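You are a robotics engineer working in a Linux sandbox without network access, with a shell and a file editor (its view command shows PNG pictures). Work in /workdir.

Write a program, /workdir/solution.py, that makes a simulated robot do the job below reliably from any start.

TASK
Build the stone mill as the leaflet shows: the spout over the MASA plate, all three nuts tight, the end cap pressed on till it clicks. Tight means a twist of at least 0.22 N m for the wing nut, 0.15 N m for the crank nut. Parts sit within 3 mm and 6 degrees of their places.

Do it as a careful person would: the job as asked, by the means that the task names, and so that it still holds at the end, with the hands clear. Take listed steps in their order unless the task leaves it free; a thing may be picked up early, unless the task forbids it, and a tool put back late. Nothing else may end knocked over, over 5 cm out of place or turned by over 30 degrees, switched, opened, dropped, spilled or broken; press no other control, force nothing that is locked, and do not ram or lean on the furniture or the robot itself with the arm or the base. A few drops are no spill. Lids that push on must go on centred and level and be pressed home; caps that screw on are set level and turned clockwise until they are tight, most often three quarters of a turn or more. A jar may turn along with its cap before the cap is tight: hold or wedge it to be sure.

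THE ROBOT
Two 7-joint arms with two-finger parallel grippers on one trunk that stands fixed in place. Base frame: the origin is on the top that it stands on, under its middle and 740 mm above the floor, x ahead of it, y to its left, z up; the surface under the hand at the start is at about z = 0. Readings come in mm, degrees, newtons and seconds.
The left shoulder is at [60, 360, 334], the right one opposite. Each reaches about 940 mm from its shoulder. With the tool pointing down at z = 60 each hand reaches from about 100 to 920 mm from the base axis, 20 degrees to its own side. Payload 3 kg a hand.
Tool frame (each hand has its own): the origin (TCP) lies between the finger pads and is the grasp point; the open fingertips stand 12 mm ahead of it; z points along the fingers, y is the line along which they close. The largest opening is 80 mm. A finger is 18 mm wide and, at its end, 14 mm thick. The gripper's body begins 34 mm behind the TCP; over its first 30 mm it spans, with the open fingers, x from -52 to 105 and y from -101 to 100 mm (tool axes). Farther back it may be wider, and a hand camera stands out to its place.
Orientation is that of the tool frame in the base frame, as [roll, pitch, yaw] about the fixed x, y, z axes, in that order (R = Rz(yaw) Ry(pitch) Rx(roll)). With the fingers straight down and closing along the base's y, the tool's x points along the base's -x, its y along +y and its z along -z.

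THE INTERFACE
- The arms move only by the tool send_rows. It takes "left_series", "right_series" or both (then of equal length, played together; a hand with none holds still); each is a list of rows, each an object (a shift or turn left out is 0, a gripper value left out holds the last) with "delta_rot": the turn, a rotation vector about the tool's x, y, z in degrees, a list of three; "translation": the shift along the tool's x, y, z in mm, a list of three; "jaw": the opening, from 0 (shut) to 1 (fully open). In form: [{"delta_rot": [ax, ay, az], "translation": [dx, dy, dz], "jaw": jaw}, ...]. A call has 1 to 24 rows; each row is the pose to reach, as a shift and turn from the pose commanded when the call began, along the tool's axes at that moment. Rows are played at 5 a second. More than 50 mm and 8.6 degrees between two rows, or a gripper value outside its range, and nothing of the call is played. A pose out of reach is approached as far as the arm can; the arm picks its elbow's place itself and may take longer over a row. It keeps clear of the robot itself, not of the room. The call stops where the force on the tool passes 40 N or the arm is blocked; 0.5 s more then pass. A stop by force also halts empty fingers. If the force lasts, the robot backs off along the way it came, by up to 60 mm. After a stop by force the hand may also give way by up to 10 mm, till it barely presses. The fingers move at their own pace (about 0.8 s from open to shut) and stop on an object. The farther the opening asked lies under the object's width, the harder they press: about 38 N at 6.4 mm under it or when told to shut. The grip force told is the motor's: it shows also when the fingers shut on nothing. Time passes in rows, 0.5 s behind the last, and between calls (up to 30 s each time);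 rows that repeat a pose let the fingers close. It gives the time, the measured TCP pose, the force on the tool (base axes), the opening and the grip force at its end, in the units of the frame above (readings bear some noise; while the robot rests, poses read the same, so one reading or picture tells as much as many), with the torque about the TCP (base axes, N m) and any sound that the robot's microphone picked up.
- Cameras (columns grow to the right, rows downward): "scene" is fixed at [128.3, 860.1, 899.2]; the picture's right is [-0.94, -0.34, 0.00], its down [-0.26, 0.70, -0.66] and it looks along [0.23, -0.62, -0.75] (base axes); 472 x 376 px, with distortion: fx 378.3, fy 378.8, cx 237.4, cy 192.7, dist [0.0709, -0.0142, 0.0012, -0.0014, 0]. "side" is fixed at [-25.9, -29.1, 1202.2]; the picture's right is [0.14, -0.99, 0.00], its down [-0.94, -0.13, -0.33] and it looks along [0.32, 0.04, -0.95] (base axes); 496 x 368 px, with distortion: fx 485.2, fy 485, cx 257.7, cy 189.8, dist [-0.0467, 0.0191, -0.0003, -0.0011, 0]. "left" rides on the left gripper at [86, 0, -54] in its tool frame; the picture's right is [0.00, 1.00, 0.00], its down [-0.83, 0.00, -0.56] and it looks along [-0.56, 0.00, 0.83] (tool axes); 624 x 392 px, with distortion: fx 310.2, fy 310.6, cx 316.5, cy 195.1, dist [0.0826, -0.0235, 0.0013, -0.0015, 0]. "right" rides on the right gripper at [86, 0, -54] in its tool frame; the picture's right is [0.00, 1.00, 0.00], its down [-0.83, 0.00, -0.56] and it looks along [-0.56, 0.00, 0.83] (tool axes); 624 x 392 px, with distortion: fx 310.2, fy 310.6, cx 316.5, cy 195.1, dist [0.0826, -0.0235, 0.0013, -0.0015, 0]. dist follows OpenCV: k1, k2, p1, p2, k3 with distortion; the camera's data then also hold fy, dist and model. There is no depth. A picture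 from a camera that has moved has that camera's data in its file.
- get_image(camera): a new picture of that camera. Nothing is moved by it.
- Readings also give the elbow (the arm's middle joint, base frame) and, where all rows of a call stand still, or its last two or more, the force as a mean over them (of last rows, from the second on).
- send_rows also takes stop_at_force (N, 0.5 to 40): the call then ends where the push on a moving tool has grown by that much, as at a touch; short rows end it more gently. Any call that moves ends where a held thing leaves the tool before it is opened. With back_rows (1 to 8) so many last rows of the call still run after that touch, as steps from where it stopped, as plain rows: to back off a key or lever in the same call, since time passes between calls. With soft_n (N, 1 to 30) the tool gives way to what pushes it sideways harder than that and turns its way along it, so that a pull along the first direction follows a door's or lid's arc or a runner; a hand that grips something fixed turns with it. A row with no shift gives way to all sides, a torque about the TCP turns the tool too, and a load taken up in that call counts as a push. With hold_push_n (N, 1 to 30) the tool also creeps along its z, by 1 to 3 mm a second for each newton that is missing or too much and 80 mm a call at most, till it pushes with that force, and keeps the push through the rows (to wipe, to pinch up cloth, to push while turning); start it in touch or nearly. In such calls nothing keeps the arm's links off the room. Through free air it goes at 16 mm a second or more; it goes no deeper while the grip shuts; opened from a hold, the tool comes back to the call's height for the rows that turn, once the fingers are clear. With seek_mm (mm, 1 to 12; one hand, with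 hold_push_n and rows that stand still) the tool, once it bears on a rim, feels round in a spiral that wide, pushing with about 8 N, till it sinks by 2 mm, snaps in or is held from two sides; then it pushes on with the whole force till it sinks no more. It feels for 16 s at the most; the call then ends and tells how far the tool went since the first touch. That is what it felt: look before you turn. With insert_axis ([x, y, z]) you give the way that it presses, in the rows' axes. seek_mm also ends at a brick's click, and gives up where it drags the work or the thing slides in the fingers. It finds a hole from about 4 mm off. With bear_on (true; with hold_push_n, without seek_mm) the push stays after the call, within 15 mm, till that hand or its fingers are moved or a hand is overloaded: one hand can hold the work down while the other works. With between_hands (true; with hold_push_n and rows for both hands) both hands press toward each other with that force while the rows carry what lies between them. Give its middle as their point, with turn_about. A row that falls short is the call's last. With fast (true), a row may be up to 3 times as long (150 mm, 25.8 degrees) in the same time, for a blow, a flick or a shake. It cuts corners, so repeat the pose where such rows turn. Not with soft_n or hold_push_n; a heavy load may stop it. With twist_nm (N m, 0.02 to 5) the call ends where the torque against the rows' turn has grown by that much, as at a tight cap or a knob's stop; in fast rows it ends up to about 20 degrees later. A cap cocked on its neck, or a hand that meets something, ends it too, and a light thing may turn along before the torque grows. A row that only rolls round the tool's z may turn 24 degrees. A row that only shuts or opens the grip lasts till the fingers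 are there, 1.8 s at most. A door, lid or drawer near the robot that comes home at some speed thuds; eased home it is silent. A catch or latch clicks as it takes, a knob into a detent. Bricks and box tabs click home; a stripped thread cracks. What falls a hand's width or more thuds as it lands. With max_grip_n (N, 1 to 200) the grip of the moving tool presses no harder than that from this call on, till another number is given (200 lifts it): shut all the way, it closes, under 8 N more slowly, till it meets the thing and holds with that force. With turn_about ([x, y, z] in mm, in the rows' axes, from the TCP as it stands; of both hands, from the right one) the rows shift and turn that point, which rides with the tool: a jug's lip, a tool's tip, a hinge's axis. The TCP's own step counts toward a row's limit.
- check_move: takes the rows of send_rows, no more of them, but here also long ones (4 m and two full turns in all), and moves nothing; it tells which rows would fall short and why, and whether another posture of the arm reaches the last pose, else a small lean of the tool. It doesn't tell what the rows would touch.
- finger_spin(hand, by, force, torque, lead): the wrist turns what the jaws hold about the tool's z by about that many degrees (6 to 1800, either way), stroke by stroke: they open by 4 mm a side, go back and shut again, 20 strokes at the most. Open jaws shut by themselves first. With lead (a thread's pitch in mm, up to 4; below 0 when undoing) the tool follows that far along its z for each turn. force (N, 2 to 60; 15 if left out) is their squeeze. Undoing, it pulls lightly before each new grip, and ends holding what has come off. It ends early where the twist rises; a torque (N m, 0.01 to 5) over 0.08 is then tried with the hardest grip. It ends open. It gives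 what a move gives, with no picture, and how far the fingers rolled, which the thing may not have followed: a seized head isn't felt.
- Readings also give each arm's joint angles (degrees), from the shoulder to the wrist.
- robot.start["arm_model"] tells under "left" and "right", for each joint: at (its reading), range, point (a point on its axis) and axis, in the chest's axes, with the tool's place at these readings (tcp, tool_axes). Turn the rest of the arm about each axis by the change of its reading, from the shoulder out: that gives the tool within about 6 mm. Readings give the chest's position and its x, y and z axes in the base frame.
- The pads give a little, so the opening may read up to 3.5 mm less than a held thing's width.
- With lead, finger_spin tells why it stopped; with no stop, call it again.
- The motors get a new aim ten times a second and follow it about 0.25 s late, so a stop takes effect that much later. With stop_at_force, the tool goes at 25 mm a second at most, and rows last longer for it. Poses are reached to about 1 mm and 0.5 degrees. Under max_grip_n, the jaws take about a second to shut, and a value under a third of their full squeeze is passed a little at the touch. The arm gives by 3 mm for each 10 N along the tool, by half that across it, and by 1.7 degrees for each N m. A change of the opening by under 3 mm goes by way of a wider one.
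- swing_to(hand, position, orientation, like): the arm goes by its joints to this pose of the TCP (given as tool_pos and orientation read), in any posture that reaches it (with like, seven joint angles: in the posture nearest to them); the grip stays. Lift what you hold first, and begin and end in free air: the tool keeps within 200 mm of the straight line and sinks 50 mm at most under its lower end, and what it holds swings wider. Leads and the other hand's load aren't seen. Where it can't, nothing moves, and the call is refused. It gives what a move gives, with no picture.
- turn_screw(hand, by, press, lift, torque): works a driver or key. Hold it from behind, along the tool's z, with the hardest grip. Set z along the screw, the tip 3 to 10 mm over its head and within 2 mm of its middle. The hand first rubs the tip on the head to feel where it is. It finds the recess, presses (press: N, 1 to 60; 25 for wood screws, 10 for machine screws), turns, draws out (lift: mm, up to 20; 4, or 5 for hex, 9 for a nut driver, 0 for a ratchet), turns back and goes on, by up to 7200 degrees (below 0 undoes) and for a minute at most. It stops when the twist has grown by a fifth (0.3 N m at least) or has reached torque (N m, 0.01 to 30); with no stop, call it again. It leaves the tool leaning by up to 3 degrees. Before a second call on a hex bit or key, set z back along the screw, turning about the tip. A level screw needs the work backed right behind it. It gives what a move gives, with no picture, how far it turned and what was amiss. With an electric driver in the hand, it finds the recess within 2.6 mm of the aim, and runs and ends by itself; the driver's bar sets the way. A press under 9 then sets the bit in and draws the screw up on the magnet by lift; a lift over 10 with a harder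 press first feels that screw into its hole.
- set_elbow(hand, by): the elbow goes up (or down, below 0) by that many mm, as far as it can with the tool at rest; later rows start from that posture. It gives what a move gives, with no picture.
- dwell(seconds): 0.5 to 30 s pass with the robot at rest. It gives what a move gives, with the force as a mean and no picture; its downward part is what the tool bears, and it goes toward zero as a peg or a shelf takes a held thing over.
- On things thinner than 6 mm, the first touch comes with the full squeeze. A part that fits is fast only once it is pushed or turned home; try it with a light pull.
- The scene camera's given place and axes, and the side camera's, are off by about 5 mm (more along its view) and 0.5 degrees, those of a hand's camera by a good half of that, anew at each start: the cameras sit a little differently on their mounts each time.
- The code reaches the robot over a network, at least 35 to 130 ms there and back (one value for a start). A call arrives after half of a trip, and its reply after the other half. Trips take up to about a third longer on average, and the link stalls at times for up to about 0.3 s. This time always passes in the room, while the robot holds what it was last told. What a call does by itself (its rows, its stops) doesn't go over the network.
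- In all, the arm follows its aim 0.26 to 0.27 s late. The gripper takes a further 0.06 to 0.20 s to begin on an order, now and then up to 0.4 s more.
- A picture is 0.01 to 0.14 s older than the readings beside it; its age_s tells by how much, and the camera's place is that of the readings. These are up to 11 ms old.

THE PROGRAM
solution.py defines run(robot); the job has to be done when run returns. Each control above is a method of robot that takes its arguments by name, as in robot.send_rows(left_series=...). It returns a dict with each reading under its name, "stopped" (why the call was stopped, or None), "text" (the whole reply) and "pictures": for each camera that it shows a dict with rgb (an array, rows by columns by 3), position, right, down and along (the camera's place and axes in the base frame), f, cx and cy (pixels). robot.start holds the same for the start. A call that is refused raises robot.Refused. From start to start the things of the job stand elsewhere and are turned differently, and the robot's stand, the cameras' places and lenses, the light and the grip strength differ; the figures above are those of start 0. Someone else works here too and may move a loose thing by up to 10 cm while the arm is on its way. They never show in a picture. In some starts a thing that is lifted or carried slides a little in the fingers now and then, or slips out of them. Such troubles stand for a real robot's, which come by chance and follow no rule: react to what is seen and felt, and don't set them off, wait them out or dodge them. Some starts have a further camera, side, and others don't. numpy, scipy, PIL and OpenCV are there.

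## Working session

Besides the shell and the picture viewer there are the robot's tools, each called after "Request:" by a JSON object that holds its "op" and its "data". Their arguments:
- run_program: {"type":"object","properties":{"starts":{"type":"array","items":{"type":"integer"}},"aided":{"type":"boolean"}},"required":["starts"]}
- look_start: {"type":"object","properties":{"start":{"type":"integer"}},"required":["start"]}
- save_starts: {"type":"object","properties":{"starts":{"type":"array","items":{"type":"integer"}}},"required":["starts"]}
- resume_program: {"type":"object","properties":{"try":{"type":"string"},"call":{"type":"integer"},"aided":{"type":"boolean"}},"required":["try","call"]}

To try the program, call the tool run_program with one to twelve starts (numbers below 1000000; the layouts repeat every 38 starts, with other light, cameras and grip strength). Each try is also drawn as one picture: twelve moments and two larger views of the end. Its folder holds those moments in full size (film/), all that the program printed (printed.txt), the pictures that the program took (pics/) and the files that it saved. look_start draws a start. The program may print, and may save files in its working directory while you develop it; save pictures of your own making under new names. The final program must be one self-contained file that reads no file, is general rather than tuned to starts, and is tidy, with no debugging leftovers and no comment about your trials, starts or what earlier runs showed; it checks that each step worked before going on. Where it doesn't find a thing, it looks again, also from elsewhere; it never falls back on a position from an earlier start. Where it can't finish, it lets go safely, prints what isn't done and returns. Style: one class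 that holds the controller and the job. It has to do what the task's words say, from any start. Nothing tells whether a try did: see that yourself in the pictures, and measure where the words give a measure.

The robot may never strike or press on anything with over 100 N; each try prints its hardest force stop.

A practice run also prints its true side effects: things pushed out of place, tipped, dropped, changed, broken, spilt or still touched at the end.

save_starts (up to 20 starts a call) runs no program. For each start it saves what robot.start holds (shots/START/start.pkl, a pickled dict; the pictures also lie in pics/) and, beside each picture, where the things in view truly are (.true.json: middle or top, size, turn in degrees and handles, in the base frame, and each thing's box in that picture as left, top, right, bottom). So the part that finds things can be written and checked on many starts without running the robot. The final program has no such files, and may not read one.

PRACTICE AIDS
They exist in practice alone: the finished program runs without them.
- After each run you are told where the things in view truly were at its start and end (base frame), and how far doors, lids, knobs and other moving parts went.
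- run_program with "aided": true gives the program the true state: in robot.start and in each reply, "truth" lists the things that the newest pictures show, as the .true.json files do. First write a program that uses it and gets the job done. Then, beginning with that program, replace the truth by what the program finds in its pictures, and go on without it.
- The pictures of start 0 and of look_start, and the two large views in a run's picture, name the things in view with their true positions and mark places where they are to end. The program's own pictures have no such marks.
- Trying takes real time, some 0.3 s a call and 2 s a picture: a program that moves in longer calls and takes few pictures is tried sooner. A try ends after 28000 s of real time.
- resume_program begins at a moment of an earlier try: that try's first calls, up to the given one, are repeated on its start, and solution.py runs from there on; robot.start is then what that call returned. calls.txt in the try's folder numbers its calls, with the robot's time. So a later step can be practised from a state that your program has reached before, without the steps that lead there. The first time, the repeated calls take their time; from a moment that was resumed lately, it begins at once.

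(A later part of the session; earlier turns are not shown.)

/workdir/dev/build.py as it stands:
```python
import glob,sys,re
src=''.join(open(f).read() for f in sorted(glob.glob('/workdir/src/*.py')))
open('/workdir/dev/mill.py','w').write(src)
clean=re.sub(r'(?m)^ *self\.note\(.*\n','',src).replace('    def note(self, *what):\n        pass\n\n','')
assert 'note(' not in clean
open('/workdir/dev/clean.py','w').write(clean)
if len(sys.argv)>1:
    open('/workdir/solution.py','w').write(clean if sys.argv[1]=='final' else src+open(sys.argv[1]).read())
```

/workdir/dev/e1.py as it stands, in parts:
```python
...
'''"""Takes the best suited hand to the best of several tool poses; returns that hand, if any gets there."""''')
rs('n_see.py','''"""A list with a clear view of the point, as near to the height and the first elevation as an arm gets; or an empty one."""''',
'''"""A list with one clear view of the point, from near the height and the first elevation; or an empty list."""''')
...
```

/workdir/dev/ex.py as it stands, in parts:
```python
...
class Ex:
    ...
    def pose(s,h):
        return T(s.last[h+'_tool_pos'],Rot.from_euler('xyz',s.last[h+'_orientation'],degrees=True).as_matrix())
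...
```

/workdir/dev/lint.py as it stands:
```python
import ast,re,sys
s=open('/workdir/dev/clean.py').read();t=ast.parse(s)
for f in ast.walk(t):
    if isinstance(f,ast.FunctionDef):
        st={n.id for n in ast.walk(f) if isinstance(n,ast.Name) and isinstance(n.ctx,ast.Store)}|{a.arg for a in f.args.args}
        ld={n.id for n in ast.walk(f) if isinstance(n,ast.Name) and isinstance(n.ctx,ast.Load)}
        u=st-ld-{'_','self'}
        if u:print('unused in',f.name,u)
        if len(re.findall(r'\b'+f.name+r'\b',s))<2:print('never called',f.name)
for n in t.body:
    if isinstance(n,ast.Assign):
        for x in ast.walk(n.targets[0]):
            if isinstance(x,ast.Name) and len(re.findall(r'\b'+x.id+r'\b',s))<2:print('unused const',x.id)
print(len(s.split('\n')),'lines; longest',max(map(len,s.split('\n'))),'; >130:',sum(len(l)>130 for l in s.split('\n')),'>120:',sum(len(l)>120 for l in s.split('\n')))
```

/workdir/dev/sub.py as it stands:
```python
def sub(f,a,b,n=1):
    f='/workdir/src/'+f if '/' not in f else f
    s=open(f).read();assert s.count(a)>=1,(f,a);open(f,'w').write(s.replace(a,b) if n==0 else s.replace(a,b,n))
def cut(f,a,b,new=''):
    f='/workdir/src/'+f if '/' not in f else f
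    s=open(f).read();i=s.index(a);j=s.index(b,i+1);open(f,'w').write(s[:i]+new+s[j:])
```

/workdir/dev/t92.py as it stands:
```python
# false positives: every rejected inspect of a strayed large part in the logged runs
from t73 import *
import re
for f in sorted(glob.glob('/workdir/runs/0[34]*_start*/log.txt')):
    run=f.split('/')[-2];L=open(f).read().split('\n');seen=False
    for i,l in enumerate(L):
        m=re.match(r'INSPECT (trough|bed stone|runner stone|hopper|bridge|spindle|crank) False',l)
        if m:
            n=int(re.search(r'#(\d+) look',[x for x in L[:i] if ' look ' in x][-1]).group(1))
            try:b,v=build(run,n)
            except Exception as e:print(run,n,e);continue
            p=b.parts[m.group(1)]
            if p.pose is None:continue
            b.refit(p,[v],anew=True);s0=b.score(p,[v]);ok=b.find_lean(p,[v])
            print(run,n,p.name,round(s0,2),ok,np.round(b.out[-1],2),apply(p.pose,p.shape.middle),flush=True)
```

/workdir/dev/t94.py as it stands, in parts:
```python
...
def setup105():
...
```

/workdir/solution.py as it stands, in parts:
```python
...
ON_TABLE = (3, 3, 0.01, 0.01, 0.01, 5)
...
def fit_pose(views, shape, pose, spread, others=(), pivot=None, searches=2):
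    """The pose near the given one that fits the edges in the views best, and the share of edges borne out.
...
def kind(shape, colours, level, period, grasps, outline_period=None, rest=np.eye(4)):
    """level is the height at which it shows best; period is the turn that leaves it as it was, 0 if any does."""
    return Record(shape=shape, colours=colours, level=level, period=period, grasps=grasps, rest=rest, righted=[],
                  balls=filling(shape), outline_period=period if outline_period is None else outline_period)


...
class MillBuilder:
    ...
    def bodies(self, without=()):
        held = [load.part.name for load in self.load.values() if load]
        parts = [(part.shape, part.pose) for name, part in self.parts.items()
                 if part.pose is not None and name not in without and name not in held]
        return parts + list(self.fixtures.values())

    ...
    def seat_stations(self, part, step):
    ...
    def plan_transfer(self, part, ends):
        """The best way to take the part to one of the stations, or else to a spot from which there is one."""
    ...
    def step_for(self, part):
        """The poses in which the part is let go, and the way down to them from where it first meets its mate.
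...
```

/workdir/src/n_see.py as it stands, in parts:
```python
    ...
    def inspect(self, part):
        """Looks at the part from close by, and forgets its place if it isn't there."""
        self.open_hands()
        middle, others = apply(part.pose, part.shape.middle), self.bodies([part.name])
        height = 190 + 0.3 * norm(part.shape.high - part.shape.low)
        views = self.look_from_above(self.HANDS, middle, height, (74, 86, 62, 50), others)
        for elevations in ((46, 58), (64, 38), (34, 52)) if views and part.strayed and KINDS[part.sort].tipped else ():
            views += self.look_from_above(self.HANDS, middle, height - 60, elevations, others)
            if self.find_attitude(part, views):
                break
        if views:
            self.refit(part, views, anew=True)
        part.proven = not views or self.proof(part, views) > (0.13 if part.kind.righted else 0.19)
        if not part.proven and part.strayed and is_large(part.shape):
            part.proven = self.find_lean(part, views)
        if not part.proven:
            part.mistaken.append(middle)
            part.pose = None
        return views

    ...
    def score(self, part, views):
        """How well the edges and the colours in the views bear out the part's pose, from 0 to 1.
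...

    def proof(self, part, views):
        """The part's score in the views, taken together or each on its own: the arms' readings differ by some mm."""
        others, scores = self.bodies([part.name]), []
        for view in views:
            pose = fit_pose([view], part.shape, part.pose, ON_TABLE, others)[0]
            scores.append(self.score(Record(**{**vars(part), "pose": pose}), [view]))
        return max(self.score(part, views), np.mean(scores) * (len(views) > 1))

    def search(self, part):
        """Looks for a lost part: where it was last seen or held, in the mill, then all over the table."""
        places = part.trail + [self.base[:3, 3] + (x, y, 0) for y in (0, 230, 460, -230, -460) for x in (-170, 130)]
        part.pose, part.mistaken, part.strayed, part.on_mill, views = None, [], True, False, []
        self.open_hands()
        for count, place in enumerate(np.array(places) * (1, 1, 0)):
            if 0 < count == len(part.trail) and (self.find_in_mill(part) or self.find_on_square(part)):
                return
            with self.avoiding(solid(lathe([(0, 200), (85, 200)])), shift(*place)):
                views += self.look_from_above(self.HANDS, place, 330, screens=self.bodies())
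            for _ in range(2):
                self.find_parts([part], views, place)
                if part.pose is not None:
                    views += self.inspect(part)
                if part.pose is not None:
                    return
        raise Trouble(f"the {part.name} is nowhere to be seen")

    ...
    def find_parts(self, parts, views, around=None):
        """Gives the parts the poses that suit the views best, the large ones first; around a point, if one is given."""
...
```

```bash
cd /workdir; python3 - <<'EOF'
import sys;sys.path.insert(0,'/workdir/dev')
from sub import *
sub('n_see.py','part.proven = not views or self.proof(part, views) > (0.13 if part.kind.righted else 0.19)','part.proven = not views or self.borne_out(part, views)')
cut('n_see.py','    def proof(self, part, views):','    def search(self, part):','''    def borne_out(self, part, views):
        """Whether the views show the part, together or each on its own: the arms' readings differ by some mm."""
        if self.score(part, views) > (0.13 if part.kind.righted else 0.19):
            return True
        poses = [fit_pose([view], part.shape, part.pose, ON_TABLE, self.bodies([part.name]))[0] for view in views]
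        scores = [self.score(Record(**{**vars(part), "pose": pose}), [view]) for pose, view in zip(poses, views)]
        return np.mean(scores) > 0.22

''')
EOF
python3 dev/build.py final; awk 'length>120' solution.py; python3 dev/lint.py; python3 dev/undef.py; export OMP_NUM_THREADS=1 OPENBLAS_NUM_THREADS=1; python3 -c "import solution"
cd dev; cat > t99.py <<'EOF'
from t94 import *
b,vs=setup105();b.fixtures={k:v for k,v in b.fixtures.items() if k in('base','leaflet')}
p=b.parts['feed worm'];p.pose=None;p.strayed=True;b.open_hands=lambda:None
b.find_parts([p],[vs[265]],np.array([197.,-211,0]));b.q=[vs[267],vs[276]];b.inspect(p);print('true',p.proven,p.pose[:3,3])
m=b.plan_transfer(p,b.seat_stations(p,b.step_for(p)));print(m.hand,m.cost,m.final)
EOF
timeout 100 python3 t99.py; timeout 100 python3 t92.py; cd ..; cp -r src dev/src_bak_043; cp solution.py dev/clean_043.py; diff dev/clean_042.py solution.py; grep -n "open(\|pickle\|truth\|note" solution.py
```

```text
never called __init__
2571 lines; longest 120 ; >130: 0 >120: 0
unknown attrs {'shape'}
true True [ 268.28 -176.71    0.  ]
left 4.465938891299588 True
032_start41 77 spindle 0.0 False [82.84  0.01] [ 426.83 -117.19   25.78]
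034_start54 74 spindle 0.01 False [88.67  0.  ] [ 403.2  -479.25    8.94]
037_start72 32 spindle 0.08 False [98.06  0.13] [620.68 633.27  19.47]
037_start90 77 spindle 0.01 False [87.47  0.  ] [ 401.43 -530.08   11.35]
040_start117 143 bed stone 0.15 True [25.93  0.45] [502.01 345.76  37.59]
040_start117 145 bed stone 0.12 True [25.65  0.59] [501.83 345.66  37.5 ]
040_start117 187 bed stone 0.12 True [25.6   0.55] [502.39 345.66  37.7 ]
040_start117 189 bed stone 0.12 True [25.65  0.59] [501.87 345.45  37.2 ]
040_start84 70 spindle 0.1 False [90.26  0.08] [ 427.41 -154.81   11.73]
040_start86 86 spindle 0.01 False [91.56  0.  ] [ 397.24 -628.05    3.86]
040_start92 74 spindle 0.01 False [89.76  0.  ] [ 404.13 -481.72    9.94]
1477c1477
<         part.proven = not views or self.score(part, views) > (0.13 if part.kind.righted else 0.19)
---
>         part.proven = not views or self.borne_out(part, views)
1531a1532,1539
>     def borne_out(self, part, views):
>         """Whether the views show the part, together or each on its own: the arms' readings differ by some mm."""
>         if self.score(part, views) > (0.13 if part.kind.righted else 0.19):
>             return True
>         poses = [fit_pose([view], part.shape, part.pose, ON_TABLE, self.bodies([part.name]))[0] for view in views]
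>         scores = [self.score(Record(**{**vars(part), "pose": pose}), [view]) for pose, view in zip(poses, views)]
>         return np.mean(scores) > 0.22
> 
2118a2127,2128
>             if part.strayed and not part.on_mill:
>                 part.pose = None
```

```bash
cd /workdir && cmp solution.py dev/clean_043.py && wc solution.py && python3 -c "import ast;ast.parse(open('solution.py').read());print('ok')"
```

```text
  2570  16746 140875 solution.py
ok
```

Request:
{"op": "run_program", "data": {"starts": [111,112,113,114,115,116,118,119,120,121,122,123]}}

```text
start 111: the program ran to its end; ended at 1441 s after 753 calls; force stops 0; side effects: none; picture: runs/043_start111/film.png
truly, at the start (base frame, mm): masa trough middle [247.0, 316.0, 12.0], turned -178.0 degrees; bed stone middle [503.0, 276.0, 15.0], turned 86.0 degrees; mill spindle middle [198.0, 14.0, 6.0], turned 88.0 degrees; runner stone middle [437.0, -344.0, 22.0], turned -87.0 degrees; feed worm middle [64.0, -191.0, 25.0], turned 169.0 degrees; corn hopper middle [273.0, -350.0, 27.0], turned -104.0 degrees; mill bridge middle [522.0, -450.0, 6.0], turned 1.0 degrees; bearing bush middle [398.0, -251.0, 11.0], turned 130.0 degrees; mill crank middle [115.0, -56.0, 37.0], turned 94.0 degrees; crank grip middle [423.0, 429.0, 28.0], turned -130.0 degrees; wing nut middle [120.0, 60.0, 11.0], turned 105.0 degrees; wing nut middle [343.0, 156.0, 11.0], turned 72.0 degrees; crank nut middle [546.0, -371.0, 8.0], turned -101.0 degrees; end cap middle [459.0, -157.0, 8.0], turned -28.0 degrees; stone mill leaflet middle [588.0, -66.0, 133.0], turned -90.0 degrees; narrow divider middle [365.0, -576.0, 48.0], turned 0.0 degrees
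truly, at the end (base frame, mm): masa trough middle [321.0, -69.0, 30.0], turned -92.0 degrees; bed stone middle [336.0, -69.0, 37.0], turned 0.0 degrees; mill spindle middle [335.0, -70.0, 99.0], turned -176.0 degrees; runner stone middle [335.0, -70.0, 74.0], turned -83.0 degrees; feed worm middle [335.0, -70.0, 91.0], turned 95.0 degrees; corn hopper middle [335.0, -70.0, 107.0], turned -76.0 degrees; mill bridge middle [334.0, -69.0, 146.0], turned 90.0 degrees; bearing bush middle [335.0, -70.0, 151.0], turned 123.0 degrees; mill crank middle [338.0, -108.0, 200.0], turned -86.0 degrees; crank grip middle [340.0, -145.0, 200.0], turned 143.0 degrees; wing nut middle [335.0, -182.0, 162.0], turned 68.0 degrees; wing nut middle [335.0, 42.0, 162.0], turned -24.0 degrees; crank nut middle [335.0, -71.0, 190.0], turned -154.0 degrees; end cap middle [340.0, -145.0, 236.0], turned 35.0 degrees; steaming rack middle [305.0, -755.0, 29.0], turned -90.0 degrees
Setback: the bridge is not where it was.
The mill is built.

start 112: the program ran to its end; ended at 1614 s after 906 calls; force stops 0; side effects: none; picture: runs/043_start112/film.png
truly, at the start (base frame, mm): masa trough middle [194.0, 648.0, 12.0], turned 175.0 degrees; bed stone middle [470.0, 615.0, 15.0], turned -92.0 degrees; mill spindle middle [269.0, 362.0, 6.0], turned 91.0 degrees; runner stone middle [511.0, 101.0, 22.0], turned -97.0 degrees; feed worm middle [178.0, 174.0, 25.0], turned -77.0 degrees; corn hopper middle [289.0, 44.0, 27.0], turned -102.0 degrees; mill bridge middle [575.0, -52.0, 6.0], turned 172.0 degrees; bearing bush middle [367.0, 191.0, 11.0], turned -116.0 degrees; mill crank middle [188.0, 263.0, 37.0], turned -178.0 degrees; crank grip middle [445.0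, 810.0, 28.0], turned -153.0 degrees; wing nut middle [161.0, 428.0, 11.0], turned -52.0 degrees; wing nut middle [657.0, 741.0, 11.0], turned 84.0 degrees; crank nut middle [277.0, 176.0, 8.0], turned -140.0 degrees; end cap middle [324.0, 541.0, 8.0], turned -131.0 degrees; narrow divider middle [415.0, -126.0, 48.0], turned 0.0 degrees; wide divider middle [415.0, -174.0, 48.0], turned 0.0 degrees
truly, at the end (base frame, mm): masa trough middle [371.0, 380.0, 30.0], turned -90.0 degrees; bed stone middle [386.0, 379.0, 37.0], turned 0.0 degrees; mill spindle middle [385.0, 380.0, 99.0], turned -172.0 degrees; runner stone middle [386.0, 380.0, 74.0], turned -171.0 degrees; feed worm middle [386.0, 380.0, 91.0], turned 7.0 degrees; corn hopper middle [386.0, 381.0, 107.0], turned -45.0 degrees; mill bridge middle [385.0, 380.0, 146.0], turned -90.0 degrees; bearing bush middle [385.0, 380.0, 151.0], turned -135.0 degrees; mill crank middle [390.0, 342.0, 200.0], turned -83.0 degrees; crank grip middle [395.0, 305.0, 199.0], turned 126.0 degrees; wing nut middle [385.0, 492.0, 162.0], turned -99.0 degrees; wing nut middle [385.0, 268.0, 162.0], turned 5.0 degrees; crank nut middle [385.0, 379.0, 190.0], turned 70.0 degrees; end cap middle [395.0, 305.0, 236.0], turned 159.0 degrees
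truly, parts that move: pink mailer right inner wall turns from 90 (shut) to 0 (open) degrees: -0 at the start, -0 to -0 on the way, -0 at the end
Setback: the trough slipped out of the fingers.
Setback: the spindle is not where it was.
Setback: the runner stone slipped out of the fingers.
Setback: the bush slipped out of the fingers.
Setback: the crank slipped out of the fingers.
The mill is built.

start 113: the program ran to its end; ended at 1372 s after 709 calls; force stops 1, the hardest at 72 N; side effects: none; picture: runs/043_start113/film.png
truly, at the start (base frame, mm): masa trough middle [166.0, 156.0, 12.0], turned -63.0 degrees; bed stone middle [555.0, 177.0, 15.0], turned -61.0 degrees; mill spindle middle [268.0, -107.0, 6.0], turned 92.0 degrees; runner stone middle [492.0, -399.0, 22.0], turned -92.0 degrees; feed worm middle [217.0, -262.0, 25.0], turned -164.0 degrees; corn hopper middle [314.0, -360.0, 27.0], turned -177.0 degrees; mill bridge middle [633.0, -554.0, 6.0], turned -72.0 degrees; bearing bush middle [190.0, -349.0, 11.0], turned 142.0 degrees; mill crank middle [506.0, -167.0, 37.0], turned -84.0 degrees; crank grip middle [391.0, 347.0, 28.0], turned 15.0 degrees; wing nut middle [128.0, -60.0, 11.0], turned 104.0 degrees; wing nut middle [177.0, -78.0, 11.0], turned 23.0 degrees; crank nut middle [158.0, -138.0, 8.0], turned -139.0 degrees; end cap middle [325.0, 320.0, 8.0], turned -42.0 degrees; stone mill leaflet middle [639.0, -120.0, 133.0], turned -90.0 degrees; narrow divider middle [415.0, -626.0, 48.0], turned 0.0 degrees
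truly, at the end (base frame, mm): masa trough middle [370.0, -120.0, 30.0], turned -90.0 degrees; bed stone middle [384.0, -120.0, 37.0], turned -90.0 degrees; mill spindle middle [386.0, -121.0, 99.0], turned 1.0 degrees; runner stone middle [386.0, -120.0, 74.0], turned 6.0 degrees; feed worm middle [386.0, -121.0, 91.0], turned 93.0 degrees; corn hopper middle [385.0, -121.0, 107.0], turned -151.0 degrees; mill bridge middle [386.0, -120.0, 146.0], turned -90.0 degrees; bearing bush middle [386.0, -121.0, 151.0], turned 150.0 degrees; mill crank middle [387.0, -159.0, 200.0], turned -88.0 degrees; crank grip middle [388.0, -196.0, 199.0], turned -42.0 degrees; wing nut middle [385.0, -232.0, 162.0], turned 83.0 degrees; wing nut middle [385.0, -8.0, 162.0], turned 67.0 degrees; crank nut middle [386.0, -122.0, 190.0], turned 159.0 degrees; end cap middle [389.0, -197.0, 236.0], turned -39.0 degrees
truly, parts that move: pink mailer right inner wall turns from 90 (shut) to 0 (open) degrees: -0 at the start, -0 to -0 on the way, -0 at the end
Setback: the fingers lost their grip on the first wing nut.
The mill is built.

start 114: the program ran to its end; ended at 1312 s after 716 calls; force stops 0; side effects: none; picture: runs/043_start114/film.png
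truly, at the start (base frame, mm): masa trough middle [291.0, 456.0, 12.0], turned 93.0 degrees; bed stone middle [532.0, 442.0, 15.0], turned 131.0 degrees; mill spindle middle [250.0, 106.0, 6.0], turned 103.0 degrees; runner stone middle [470.0, -247.0, 22.0], turned -100.0 degrees; feed worm middle [693.0, -181.0, 25.0], turned -89.0 degrees; corn hopper middle [259.0, -252.0, 27.0], turned 144.0 degrees; mill bridge middle [590.0, -360.0, 6.0], turned -178.0 degrees; bearing bush middle [149.0, 203.0, 11.0], turned -142.0 degrees; mill crank middle [272.0, -91.0, 37.0], turned 146.0 degrees; crank grip middle [264.0, 251.0, 28.0], turned -81.0 degrees; wing nut middle [179.0, 20.0, 11.0], turned -134.0 degrees; wing nut middle [505.0, 181.0, 11.0], turned 79.0 degrees; crank nut middle [150.0, -96.0, 8.0], turned -125.0 degrees; end cap middle [310.0, 282.0, 8.0], turned 92.0 degrees; stone mill leaflet middle [633.0, 89.0, 133.0], turned -91.0 degrees; narrow divider middle [415.0, -426.0, 48.0], turned 0.0 degrees
truly, at the end (base frame, mm): masa trough middle [370.0, 81.0, 30.0], turned -90.0 degrees; bed stone middle [384.0, 81.0, 37.0], turned 90.0 degrees; mill spindle middle [385.0, 79.0, 99.0], turned -170.0 degrees; runner stone middle [386.0, 80.0, 74.0], turned -76.0 degrees; corn hopper middle [386.0, 79.0, 107.0], turned 127.0 degrees; mill bridge middle [385.0, 79.0, 146.0], turned -90.0 degrees; bearing bush middle [386.0, 79.0, 151.0], turned -47.0 degrees; mill crank middle [393.0, 42.0, 200.0], turned -79.0 degrees; crank grip middle [401.0, 6.0, 199.0], turned -108.0 degrees; wing nut middle [385.0, -32.0, 162.0], turned -98.0 degrees; wing nut middle [385.0, 192.0, 162.0], turned -24.0 degrees; crank nut middle [386.0, 79.0, 190.0], turned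 163.0 degrees; end cap middle [401.0, 5.0, 236.0], turned 12.0 degrees
Setback: the trough is not where it was.
The mill is built.

start 115: the program ran to its end; ended at 1355 s after 737 calls; force stops 0; side effects: none; picture: runs/043_start115/film.png
truly, at the start (base frame, mm): masa trough middle [271.0, 383.0, 12.0], turned 66.0 degrees; bed stone middle [554.0, 335.0, 15.0], turned 154.0 degrees; mill spindle middle [210.0, 45.0, 6.0], turned 95.0 degrees; runner stone middle [450.0, -271.0, 22.0], turned -108.0 degrees; feed worm middle [400.0, 226.0, 25.0], turned -128.0 degrees; corn hopper middle [293.0, -200.0, 27.0], turned 174.0 degrees; mill bridge middle [568.0, -404.0, 6.0], turned 85.0 degrees; bearing bush middle [119.0, -163.0, 11.0], turned -79.0 degrees; mill crank middle [197.0, -157.0, 37.0], turned -87.0 degrees; crank grip middle [423.0, 402.0, 28.0], turned -129.0 degrees; wing nut middle [137.0, 46.0, 11.0], turned 134.0 degrees; wing nut middle [279.0, 220.0, 11.0], turned -118.0 degrees; crank nut middle [123.0, -8.0, 8.0], turned -14.0 degrees; end cap middle [189.0, 197.0, 8.0], turned -177.0 degrees; stone mill leaflet middle [589.0, 26.0, 133.0], turned -90.0 degrees
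truly, at the end (base frame, mm): masa trough middle [320.0, 30.0, 30.0], turned -90.0 degrees; bed stone middle [334.0, 31.0, 37.0], turned 90.0 degrees; mill spindle middle [335.0, 29.0, 99.0], turned 1.0 degrees; runner stone middle [335.0, 30.0, 74.0], turned -84.0 degrees; feed worm middle [335.0, 29.0, 91.0], turned -177.0 degrees; corn hopper middle [335.0, 31.0, 107.0], turned -176.0 degrees; mill bridge middle [335.0, 29.0, 146.0], turned 90.0 degrees; bearing bush middle [335.0, 29.0, 151.0], turned -62.0 degrees; mill crank middle [336.0, -9.0, 200.0], turned -88.0 degrees; crank grip middle [338.0, -46.0, 199.0], turned -178.0 degrees; wing nut middle [335.0, 142.0, 162.0], turned 125.0 degrees; wing nut middle [335.0, -82.0, 162.0], turned -69.0 degrees; crank nut middle [335.0, 28.0, 190.0], turned -21.0 degrees; end cap middle [337.0, -47.0, 236.0], turned 124.0 degrees
Setback: the runner stone is not where it was.
The mill is built.

start 116: the program ran to its end; ended at 1377 s after 715 calls; force stops 0; side effects: none; picture: runs/043_start116/film.png
truly, at the start (base frame, mm): masa trough middle [265.0, 335.0, 12.0], turned -1.0 degrees; bed stone middle [516.0, 325.0, 15.0], turned 168.0 degrees; mill spindle middle [194.0, 64.0, 6.0], turned 82.0 degrees; runner stone middle [455.0, -240.0, 22.0], turned -90.0 degrees; feed worm middle [327.0, -205.0, 25.0], turned -122.0 degrees; corn hopper middle [271.0, -332.0, 27.0], turned 4.0 degrees; mill bridge middle [513.0, -371.0, 6.0], turned 16.0 degrees; bearing bush middle [91.0, -35.0, 11.0], turned -104.0 degrees; mill crank middle [107.0, -133.0, 37.0], turned -36.0 degrees; crank grip middle [478.0, 425.0, 28.0], turned -61.0 degrees; wing nut middle [81.0, 101.0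, 11.0], turned -43.0 degrees; wing nut middle [451.0, 163.0, 11.0], turned 12.0 degrees; crank nut middle [242.0, -232.0, 8.0], turned 8.0 degrees; end cap middle [418.0, 409.0, 8.0], turned 128.0 degrees; stone mill leaflet middle [589.0, 30.0, 133.0], turned -90.0 degrees
truly, at the end (base frame, mm): masa trough middle [321.0, 30.0, 30.0], turned -90.0 degrees; bed stone middle [336.0, 30.0, 37.0], turned 90.0 degrees; mill spindle middle [335.0, 29.0, 99.0], turned 5.0 degrees; runner stone middle [335.0, 30.0, 74.0], turned 6.0 degrees; feed worm middle [335.0, 30.0, 91.0], turned 4.0 degrees; corn hopper middle [336.0, 30.0, 107.0], turned 44.0 degrees; mill bridge middle [335.0, 30.0, 146.0], turned 90.0 degrees; bearing bush middle [335.0, 29.0, 151.0], turned -117.0 degrees; mill crank middle [339.0, -8.0, 200.0], turned -84.0 degrees; crank grip middle [343.0, -45.0, 199.0], turned -114.0 degrees; wing nut middle [335.0, -82.0, 162.0], turned -173.0 degrees; wing nut middle [335.0, 142.0, 162.0], turned 20.0 degrees; crank nut middle [335.0, 29.0, 190.0], turned -17.0 degrees; end cap middle [343.0, -46.0, 236.0], turned 60.0 degrees
The mill is built.

start 118: the program ran to its end; ended at 1589 s after 886 calls; force stops 0; side effects: none; picture: runs/043_start118/film.png
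truly, at the start (base frame, mm): masa trough middle [341.0, 384.0, 12.0], turned -92.0 degrees; bed stone middle [603.0, 454.0, 15.0], turned -42.0 degrees; mill spindle middle [231.0, 25.0, 6.0], turned 100.0 degrees; runner stone middle [493.0, -194.0, 22.0], turned -86.0 degrees; feed worm middle [263.0, -314.0, 25.0], turned -30.0 degrees; corn hopper middle [344.0, -169.0, 27.0], turned 5.0 degrees; mill bridge middle [529.0, -341.0, 6.0], turned -13.0 degrees; bearing bush middle [654.0, -178.0, 11.0], turned 146.0 degrees; mill crank middle [153.0, -249.0, 37.0], turned 38.0 degrees; crank grip middle [354.0, 233.0, 28.0], turned 52.0 degrees; wing nut middle [120.0, 160.0, 11.0], turned 170.0 degrees; wing nut middle [328.0, 540.0, 11.0], turned 98.0 degrees; crank nut middle [134.0, -114.0, 8.0], turned 66.0 degrees; end cap middle [196.0, 372.0, 8.0], turned -116.0 degrees; stone mill leaflet middle [631.0, 87.0, 133.0], turned -91.0 degrees; narrow divider middle [415.0, -426.0, 48.0], turned 0.0 degrees
truly, at the end (base frame, mm): masa trough middle [371.0, 79.0, 30.0], turned -90.0 degrees; bed stone middle [386.0, 80.0, 37.0], turned -90.0 degrees; mill spindle middle [385.0, 79.0, 99.0], turned -177.0 degrees; runner stone middle [385.0, 80.0, 74.0], turned 8.0 degrees; feed worm middle [385.0, 79.0, 91.0], turned -85.0 degrees; corn hopper middle [385.0, 79.0, 107.0], turned 18.0 degrees; mill bridge middle [385.0, 80.0, 146.0], turned 90.0 degrees; bearing bush middle [385.0, 79.0, 151.0], turned 10.0 degrees; mill crank middle [387.0, 41.0, 200.0], turned -87.0 degrees; crank grip middle [389.0, 3.0, 199.0], turned 36.0 degrees; wing nut middle [385.0, -32.0, 162.0], turned -174.0 degrees; wing nut middle [385.0, 192.0, 162.0], turned -69.0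 degrees; crank nut middle [385.0, 78.0, 190.0], turned -108.0 degrees; end cap middle [389.0, 3.0, 236.0], turned -142.0 degrees
truly, parts that move: pink mailer right inner wall turns from 90 (shut) to 0 (open) degrees: -0 at the start, -0 to -0 on the way, -0 at the end; pink mailer right lid wing turns from 90 (shut) to 0 (open) degrees: 0 at the start, 0 to 0 on the way, 0 at the end
Setback: the bush slipped out of the fingers.
Setback: the bush slipped out of the fingers.
Setback: the first wing nut slipped out of the fingers.
Setback: the second wing nut slipped out of the fingers.
Setback: the crank slipped out of the fingers.
The mill is built.

start 119: the program ran to its end; ended at 962 s after 525 calls; force stops 0; side effects: none; picture: runs/043_start119/film.png
truly, at the start (base frame, mm): masa trough middle [281.0, 409.0, 12.0], turned -19.0 degrees; bed stone middle [581.0, 394.0, 15.0], turned -41.0 degrees; mill spindle middle [205.0, 51.0, 6.0], turned 85.0 degrees; runner stone middle [469.0, -248.0, 22.0], turned -92.0 degrees; feed worm middle [316.0, -373.0, 25.0], turned 20.0 degrees; corn hopper middle [237.0, -237.0, 27.0], turned -177.0 degrees; mill bridge middle [515.0, -345.0, 6.0], turned 0.0 degrees; bearing bush middle [10.0, -136.0, 11.0], turned -114.0 degrees; mill crank middle [104.0, -73.0, 37.0], turned -93.0 degrees; crank grip middle [463.0, 384.0, 28.0], turned 66.0 degrees; wing nut middle [119.0, 101.0, 11.0], turned -170.0 degrees; wing nut middle [434.0, 333.0, 11.0], turned -180.0 degrees; crank nut middle [460.0, -93.0, 8.0], turned -93.0 degrees; end cap middle [284.0, -143.0, 8.0], turned 155.0 degrees; stone mill leaflet middle [589.0, 30.0, 133.0], turned -90.0 degrees
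truly, at the end (base frame, mm): masa trough middle [321.0, 30.0, 30.0], turned -89.0 degrees; bed stone middle [335.0, 30.0, 37.0], turned -89.0 degrees; mill spindle middle [335.0, 30.0, 99.0], turned 10.0 degrees; runner stone middle [336.0, 29.0, 74.0], turned 10.0 degrees; feed worm middle [335.0, 30.0, 91.0], turned 103.0 degrees; corn hopper middle [336.0, 29.0, 107.0], turned -159.0 degrees; mill bridge middle [335.0, 30.0, 146.0], turned 90.0 degrees; bearing bush middle [335.0, 31.0, 151.0], turned 18.0 degrees; mill crank middle [377.0, -174.0, 37.0], turned 151.0 degrees; crank grip middle [463.0, 384.0, 28.0], turned 66.0 degrees; wing nut middle [198.0, 53.0, 7.0], turned -168.0 degrees; wing nut middle [434.0, 333.0, 11.0], turned -180.0 degrees; crank nut middle [460.0, -93.0, 8.0], turned -93.0 degrees; end cap middle [284.0, -143.0, 8.0], turned 155.0 degrees
truly, parts that move: pink mailer right inner wall turns from 90 (shut) to 0 (open) degrees: -0 at the start, -0 to -0 on the way, -0 at the end; pink mailer right back ear turns from 90 (shut) to 0 (open) degrees: 0 at the start, 0 to 0 on the way, 0 at the end
Setback: the trough is not where it was.
Setback: there is no free way for the right arm.
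Setback: the first wing nut slipped out of the fingers.
Setback: no hand can take hold of the first wing nut.
Setback: no hand can take hold of the first wing nut.
Setback: no hand can take hold of the first wing nut.
Setback: no hand can take hold of the first wing nut.
Giving up: no hand can take hold of the first wing nut.
Not done: first wing nut, second wing nut, crank, crank nut, grip, end cap

start 120: the program ran to its end; ended at 1308 s after 720 calls; force stops 0; side effects: none; picture: runs/043_start120/film.png
truly, at the start (base frame, mm): masa trough middle [302.0, 272.0, 12.0], turned 162.0 degrees; bed stone middle [491.0, 386.0, 15.0], turned -87.0 degrees; mill spindle middle [189.0, 46.0, 6.0], turned 92.0 degrees; runner stone middle [435.0, -247.0, 22.0], turned -90.0 degrees; feed worm middle [634.0, -176.0, 25.0], turned -170.0 degrees; corn hopper middle [250.0, -209.0, 27.0], turned -95.0 degrees; mill bridge middle [524.0, -356.0, 6.0], turned 0.0 degrees; bearing bush middle [363.0, -406.0, 11.0], turned -145.0 degrees; mill crank middle [100.0, -101.0, 37.0], turned -83.0 degrees; crank grip middle [538.0, 493.0, 28.0], turned -51.0 degrees; wing nut middle [108.0, 154.0, 11.0], turned 97.0 degrees; wing nut middle [261.0, 493.0, 11.0], turned 159.0 degrees; crank nut middle [554.0, -435.0, 8.0], turned -136.0 degrees; end cap middle [231.0, 131.0, 8.0], turned -79.0 degrees; stone mill leaflet middle [550.0, 79.0, 133.0], turned -95.0 degrees; narrow divider middle [365.0, -476.0, 48.0], turned 0.0 degrees
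truly, at the end (base frame, mm): masa trough middle [320.0, 30.0, 30.0], turned -90.0 degrees; bed stone middle [336.0, 30.0, 37.0], turned 180.0 degrees; mill spindle middle [335.0, 29.0, 99.0], turned 1.0 degrees; runner stone middle [335.0, 30.0, 74.0], turned -85.0 degrees; corn hopper middle [336.0, 30.0, 107.0], turned -84.0 degrees; mill bridge middle [335.0, 30.0, 146.0], turned 90.0 degrees; bearing bush middle [335.0, 29.0, 151.0], turned 40.0 degrees; mill crank middle [337.0, -9.0, 200.0], turned -87.0 degrees; crank grip middle [339.0, -46.0, 199.0], turned -111.0 degrees; wing nut middle [335.0, 142.0, 162.0], turned -128.0 degrees; wing nut middle [335.0, -82.0, 162.0], turned -112.0 degrees; crank nut middle [335.0, 29.0, 190.0], turned 156.0 degrees; end cap middle [339.0, -46.0, 236.0], turned 106.0 degrees
truly, parts that move: pink mailer right inner wall turns from 90 (shut) to 0 (open) degrees: -0 at the start, -0 to -0 on the way, -0 at the end; pink mailer right lid wing turns from 90 (shut) to 0 (open) degrees: 0 at the start, 0 to 0 on the way, 0 at the end
Setback: the trough is not where it was.
The mill is built.

start 121: the program ran to its end; ended at 1252 s after 657 calls; force stops 0; side effects: none; picture: runs/043_start121/film.png
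truly, at the start (base frame, mm): masa trough middle [289.0, 448.0, 12.0], turned 90.0 degrees; bed stone middle [576.0, 430.0, 15.0], turned 67.0 degrees; mill spindle middle [246.0, 142.0, 6.0], turned 101.0 degrees; runner stone middle [495.0, -200.0, 22.0], turned -91.0 degrees; feed worm middle [492.0, -107.0, 25.0], turned -154.0 degrees; corn hopper middle [334.0, -231.0, 27.0], turned -79.0 degrees; mill bridge middle [317.0, -343.0, 6.0], turned 3.0 degrees; bearing bush middle [58.0, -179.0, 11.0], turned -73.0 degrees; mill crank middle [218.0, -40.0, 37.0], turned 124.0 degrees; crank grip middle [476.0, 264.0, 28.0], turned 159.0 degrees; wing nut middle [109.0, 17.0, 11.0], turned -96.0 degrees; wing nut middle [187.0, 181.0, 11.0], turned -7.0 degrees; crank nut middle [261.0, -124.0, 8.0], turned -126.0 degrees; end cap middle [412.0, 293.0, 8.0], turned -72.0 degrees; stone mill leaflet middle [644.0, 118.0, 133.0], turned -88.0 degrees; narrow divider middle [415.0, -426.0, 48.0], turned 0.0 degrees
truly, at the end (base frame, mm): masa trough middle [370.0, 80.0, 30.0], turned -90.0 degrees; bed stone middle [385.0, 80.0, 37.0], turned 0.0 degrees; mill spindle middle [385.0, 79.0, 99.0], turned -172.0 degrees; runner stone middle [385.0, 80.0, 74.0], turned -81.0 degrees; feed worm middle [385.0, 80.0, 91.0], turned -83.0 degrees; corn hopper middle [386.0, 80.0, 107.0], turned -67.0 degrees; mill bridge middle [385.0, 80.0, 146.0], turned 90.0 degrees; bearing bush middle [385.0, 79.0, 151.0], turned -129.0 degrees; mill crank middle [391.0, 42.0, 200.0], turned -81.0 degrees; crank grip middle [398.0, 4.0, 199.0], turned 173.0 degrees; wing nut middle [385.0, 192.0, 162.0], turned 6.0 degrees; wing nut middle [385.0, -32.0, 162.0], turned -83.0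 degrees; crank nut middle [385.0, 78.0, 190.0], turned 133.0 degrees; end cap middle [397.0, 4.0, 236.0], turned -94.0 degrees
The mill is built.

start 122: the program ran to its end; ended at 1496 s after 791 calls; force stops 0; side effects: none; picture: runs/043_start122/film.png
truly, at the start (base frame, mm): masa trough middle [238.0, 754.0, 12.0], turned -172.0 degrees; bed stone middle [619.0, 679.0, 15.0], turned -3.0 degrees; mill spindle middle [261.0, 366.0, 6.0], turned 83.0 degrees; runner stone middle [431.0, 170.0, 22.0], turned -80.0 degrees; feed worm middle [201.0, 265.0, 25.0], turned 6.0 degrees; corn hopper middle [264.0, 96.0, 27.0], turned -84.0 degrees; mill bridge middle [629.0, -38.0, 6.0], turned -110.0 degrees; bearing bush middle [487.0, 335.0, 11.0], turned -107.0 degrees; mill crank middle [100.0, 509.0, 37.0], turned 143.0 degrees; crank grip middle [429.0, 750.0, 28.0], turned -12.0 degrees; wing nut middle [440.0, 547.0, 11.0], turned -168.0 degrees; wing nut middle [476.0, 660.0, 11.0], turned -86.0 degrees; crank nut middle [96.0, 159.0, 8.0], turned 142.0 degrees; end cap middle [513.0, 289.0, 8.0], turned -17.0 degrees; narrow divider middle [415.0, -126.0, 48.0], turned 0.0 degrees; stone mill leaflet middle [639.0, 380.0, 133.0], turned -90.0 degrees
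truly, at the end (base frame, mm): masa trough middle [371.0, 380.0, 30.0], turned -90.0 degrees; bed stone middle [385.0, 381.0, 37.0], turned -90.0 degrees; mill spindle middle [385.0, 379.0, 99.0], turned -175.0 degrees; runner stone middle [385.0, 380.0, 74.0], turned -81.0 degrees; feed worm middle [385.0, 379.0, 91.0], turned 97.0 degrees; corn hopper middle [385.0, 380.0, 107.0], turned -27.0 degrees; mill bridge middle [384.0, 379.0, 146.0], turned 90.0 degrees; bearing bush middle [385.0, 379.0, 151.0], turned -119.0 degrees; mill crank middle [388.0, 341.0, 200.0], turned -85.0 degrees; crank grip middle [390.0, 304.0, 199.0], turned -53.0 degrees; wing nut middle [385.0, 268.0, 162.0], turned 8.0 degrees; wing nut middle [385.0, 492.0, 162.0], turned -99.0 degrees; crank nut middle [385.0, 378.0, 190.0], turned -107.0 degrees; end cap middle [391.0, 303.0, 236.0], turned -28.0 degrees
Setback: the runner stone is not where it was.
The mill is built.

start 123: the program ran to its end; ended at 1442 s after 755 calls; force stops 1, the hardest at 40 N; side effects: none; picture: runs/043_start123/film.png
truly, at the start (base frame, mm): masa trough middle [242.0, 192.0, 12.0], turned -68.0 degrees; bed stone middle [491.0, 222.0, 15.0], turned -73.0 degrees; mill spindle middle [175.0, -39.0, 6.0], turned 75.0 degrees; runner stone middle [455.0, -340.0, 22.0], turned -90.0 degrees; feed worm middle [96.0, -195.0, 25.0], turned 137.0 degrees; corn hopper middle [200.0, -430.0, 27.0], turned -74.0 degrees; mill bridge middle [438.0, -456.0, 6.0], turned -174.0 degrees; bearing bush middle [455.0, -214.0, 11.0], turned -17.0 degrees; mill crank middle [326.0, -267.0, 37.0], turned 1.0 degrees; crank grip middle [456.0, 352.0, 28.0], turned 33.0 degrees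; wing nut middle [309.0, 368.0, 11.0], turned 120.0 degrees; wing nut middle [233.0, 11.0, 11.0], turned 100.0 degrees; crank nut middle [230.0, -270.0, 8.0], turned -158.0 degrees; end cap middle [609.0, 287.0, 8.0], turned 110.0 degrees; stone mill leaflet middle [589.0, -70.0, 133.0], turned -90.0 degrees; narrow divider middle [365.0, -576.0, 48.0], turned 0.0 degrees
truly, at the end (base frame, mm): masa trough middle [320.0, -69.0, 30.0], turned -90.0 degrees; bed stone middle [335.0, -70.0, 37.0], turned -90.0 degrees; runner stone middle [335.0, -71.0, 74.0], turned 8.0 degrees; feed worm middle [336.0, -71.0, 91.0], turned 96.0 degrees; corn hopper middle [336.0, -71.0, 107.0], turned -2.0 degrees; mill bridge middle [335.0, -71.0, 146.0], turned -90.0 degrees; bearing bush middle [335.0, -71.0, 151.0], turned 59.0 degrees; mill crank middle [338.0, -109.0, 200.0], turned -86.0 degrees; crank grip middle [341.0, -147.0, 199.0], turned -38.0 degrees; wing nut middle [335.0, 42.0, 162.0], turned -116.0 degrees; wing nut middle [335.0, -182.0, 162.0], turned 127.0 degrees; crank nut middle [335.0, -72.0, 190.0], turned 160.0 degrees; end cap middle [341.0, -147.0, 236.0], turned 84.0 degrees; steaming rack middle [305.0, -755.0, 29.0], turned -90.0 degrees
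Setback: the spindle is not where it was.
Setback: the fingers lost their grip on the second wing nut.
The mill is built.
```

```bash
cd /workdir && cmp solution.py dev/clean_043.py && echo same; ls runs/043_start119 runs/043_start119/film; ls runs/043_start119/pics | tail -30; tail -40 runs/043_start119/calls.txt | cut -c1-220
```

```text
same
runs/043_start119:
calls.txt
film
film.png
pics
printed.txt
solution.py

runs/043_start119/film:
00_0s.png
01_39s.png
02_78s.png
03_116s.png
04_178s.png
05_226s.png
06_314s.png
07_395s.png
08_546s.png
09_752s.png
10_836s.png
11_962s.png
484_right.json
484_right.png
495_left.json
495_left.png
498_left.json
498_left.png
501_left.json
501_left.png
510_left.json
510_left.png
514_left.json
514_left.png
519_left.json
519_left.png
521_left.json
521_left.png
531_right.json
531_right.png
539_left.json
539_left.png
541_left.json
541_left.png
551_right.json
551_right.png
560_left.json
560_left.png
562_left.json
562_left.png
572_right.json
572_right.png
486 865.6 s swing_to
487 867.4 s swing_to
488 868.9 s swing_to
489 869.0 s get_image
490 871.7 s swing_to
491 871.8 s get_image
492 873.4 s swing_to
493 876.1 s swing_to
494 878.1 s swing_to
495 880.4 s swing_to
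496 883.7 s swing_to
497 886.6 s swing_to
498 888.5 s swing_to
499 890.1 s swing_to
500 890.2 s get_image
501 903.7 s swing_to
502 905.5 s swing_to
503 907.3 s swing_to
504 908.8 s swing_to
505 911.6 s swing_to
506 914.5 s swing_to
507 916.5 s swing_to
508 918.1 s swing_to
509 918.2 s get_image
510 920.6 s swing_to
511 920.8 s get_image
512 922.2 s swing_to
513 924.1 s swing_to
514 926.0 s swing_to
515 929.3 s swing_to
516 933.2 s swing_to
517 935.9 s swing_to
518 937.8 s swing_to
519 939.3 s swing_to
520 939.5 s get_image
521 952.9 s swing_to
522 954.5 s swing_to
523 957.4 s swing_to
524 960.9 s swing_to
525 961.9 s swing_to
```

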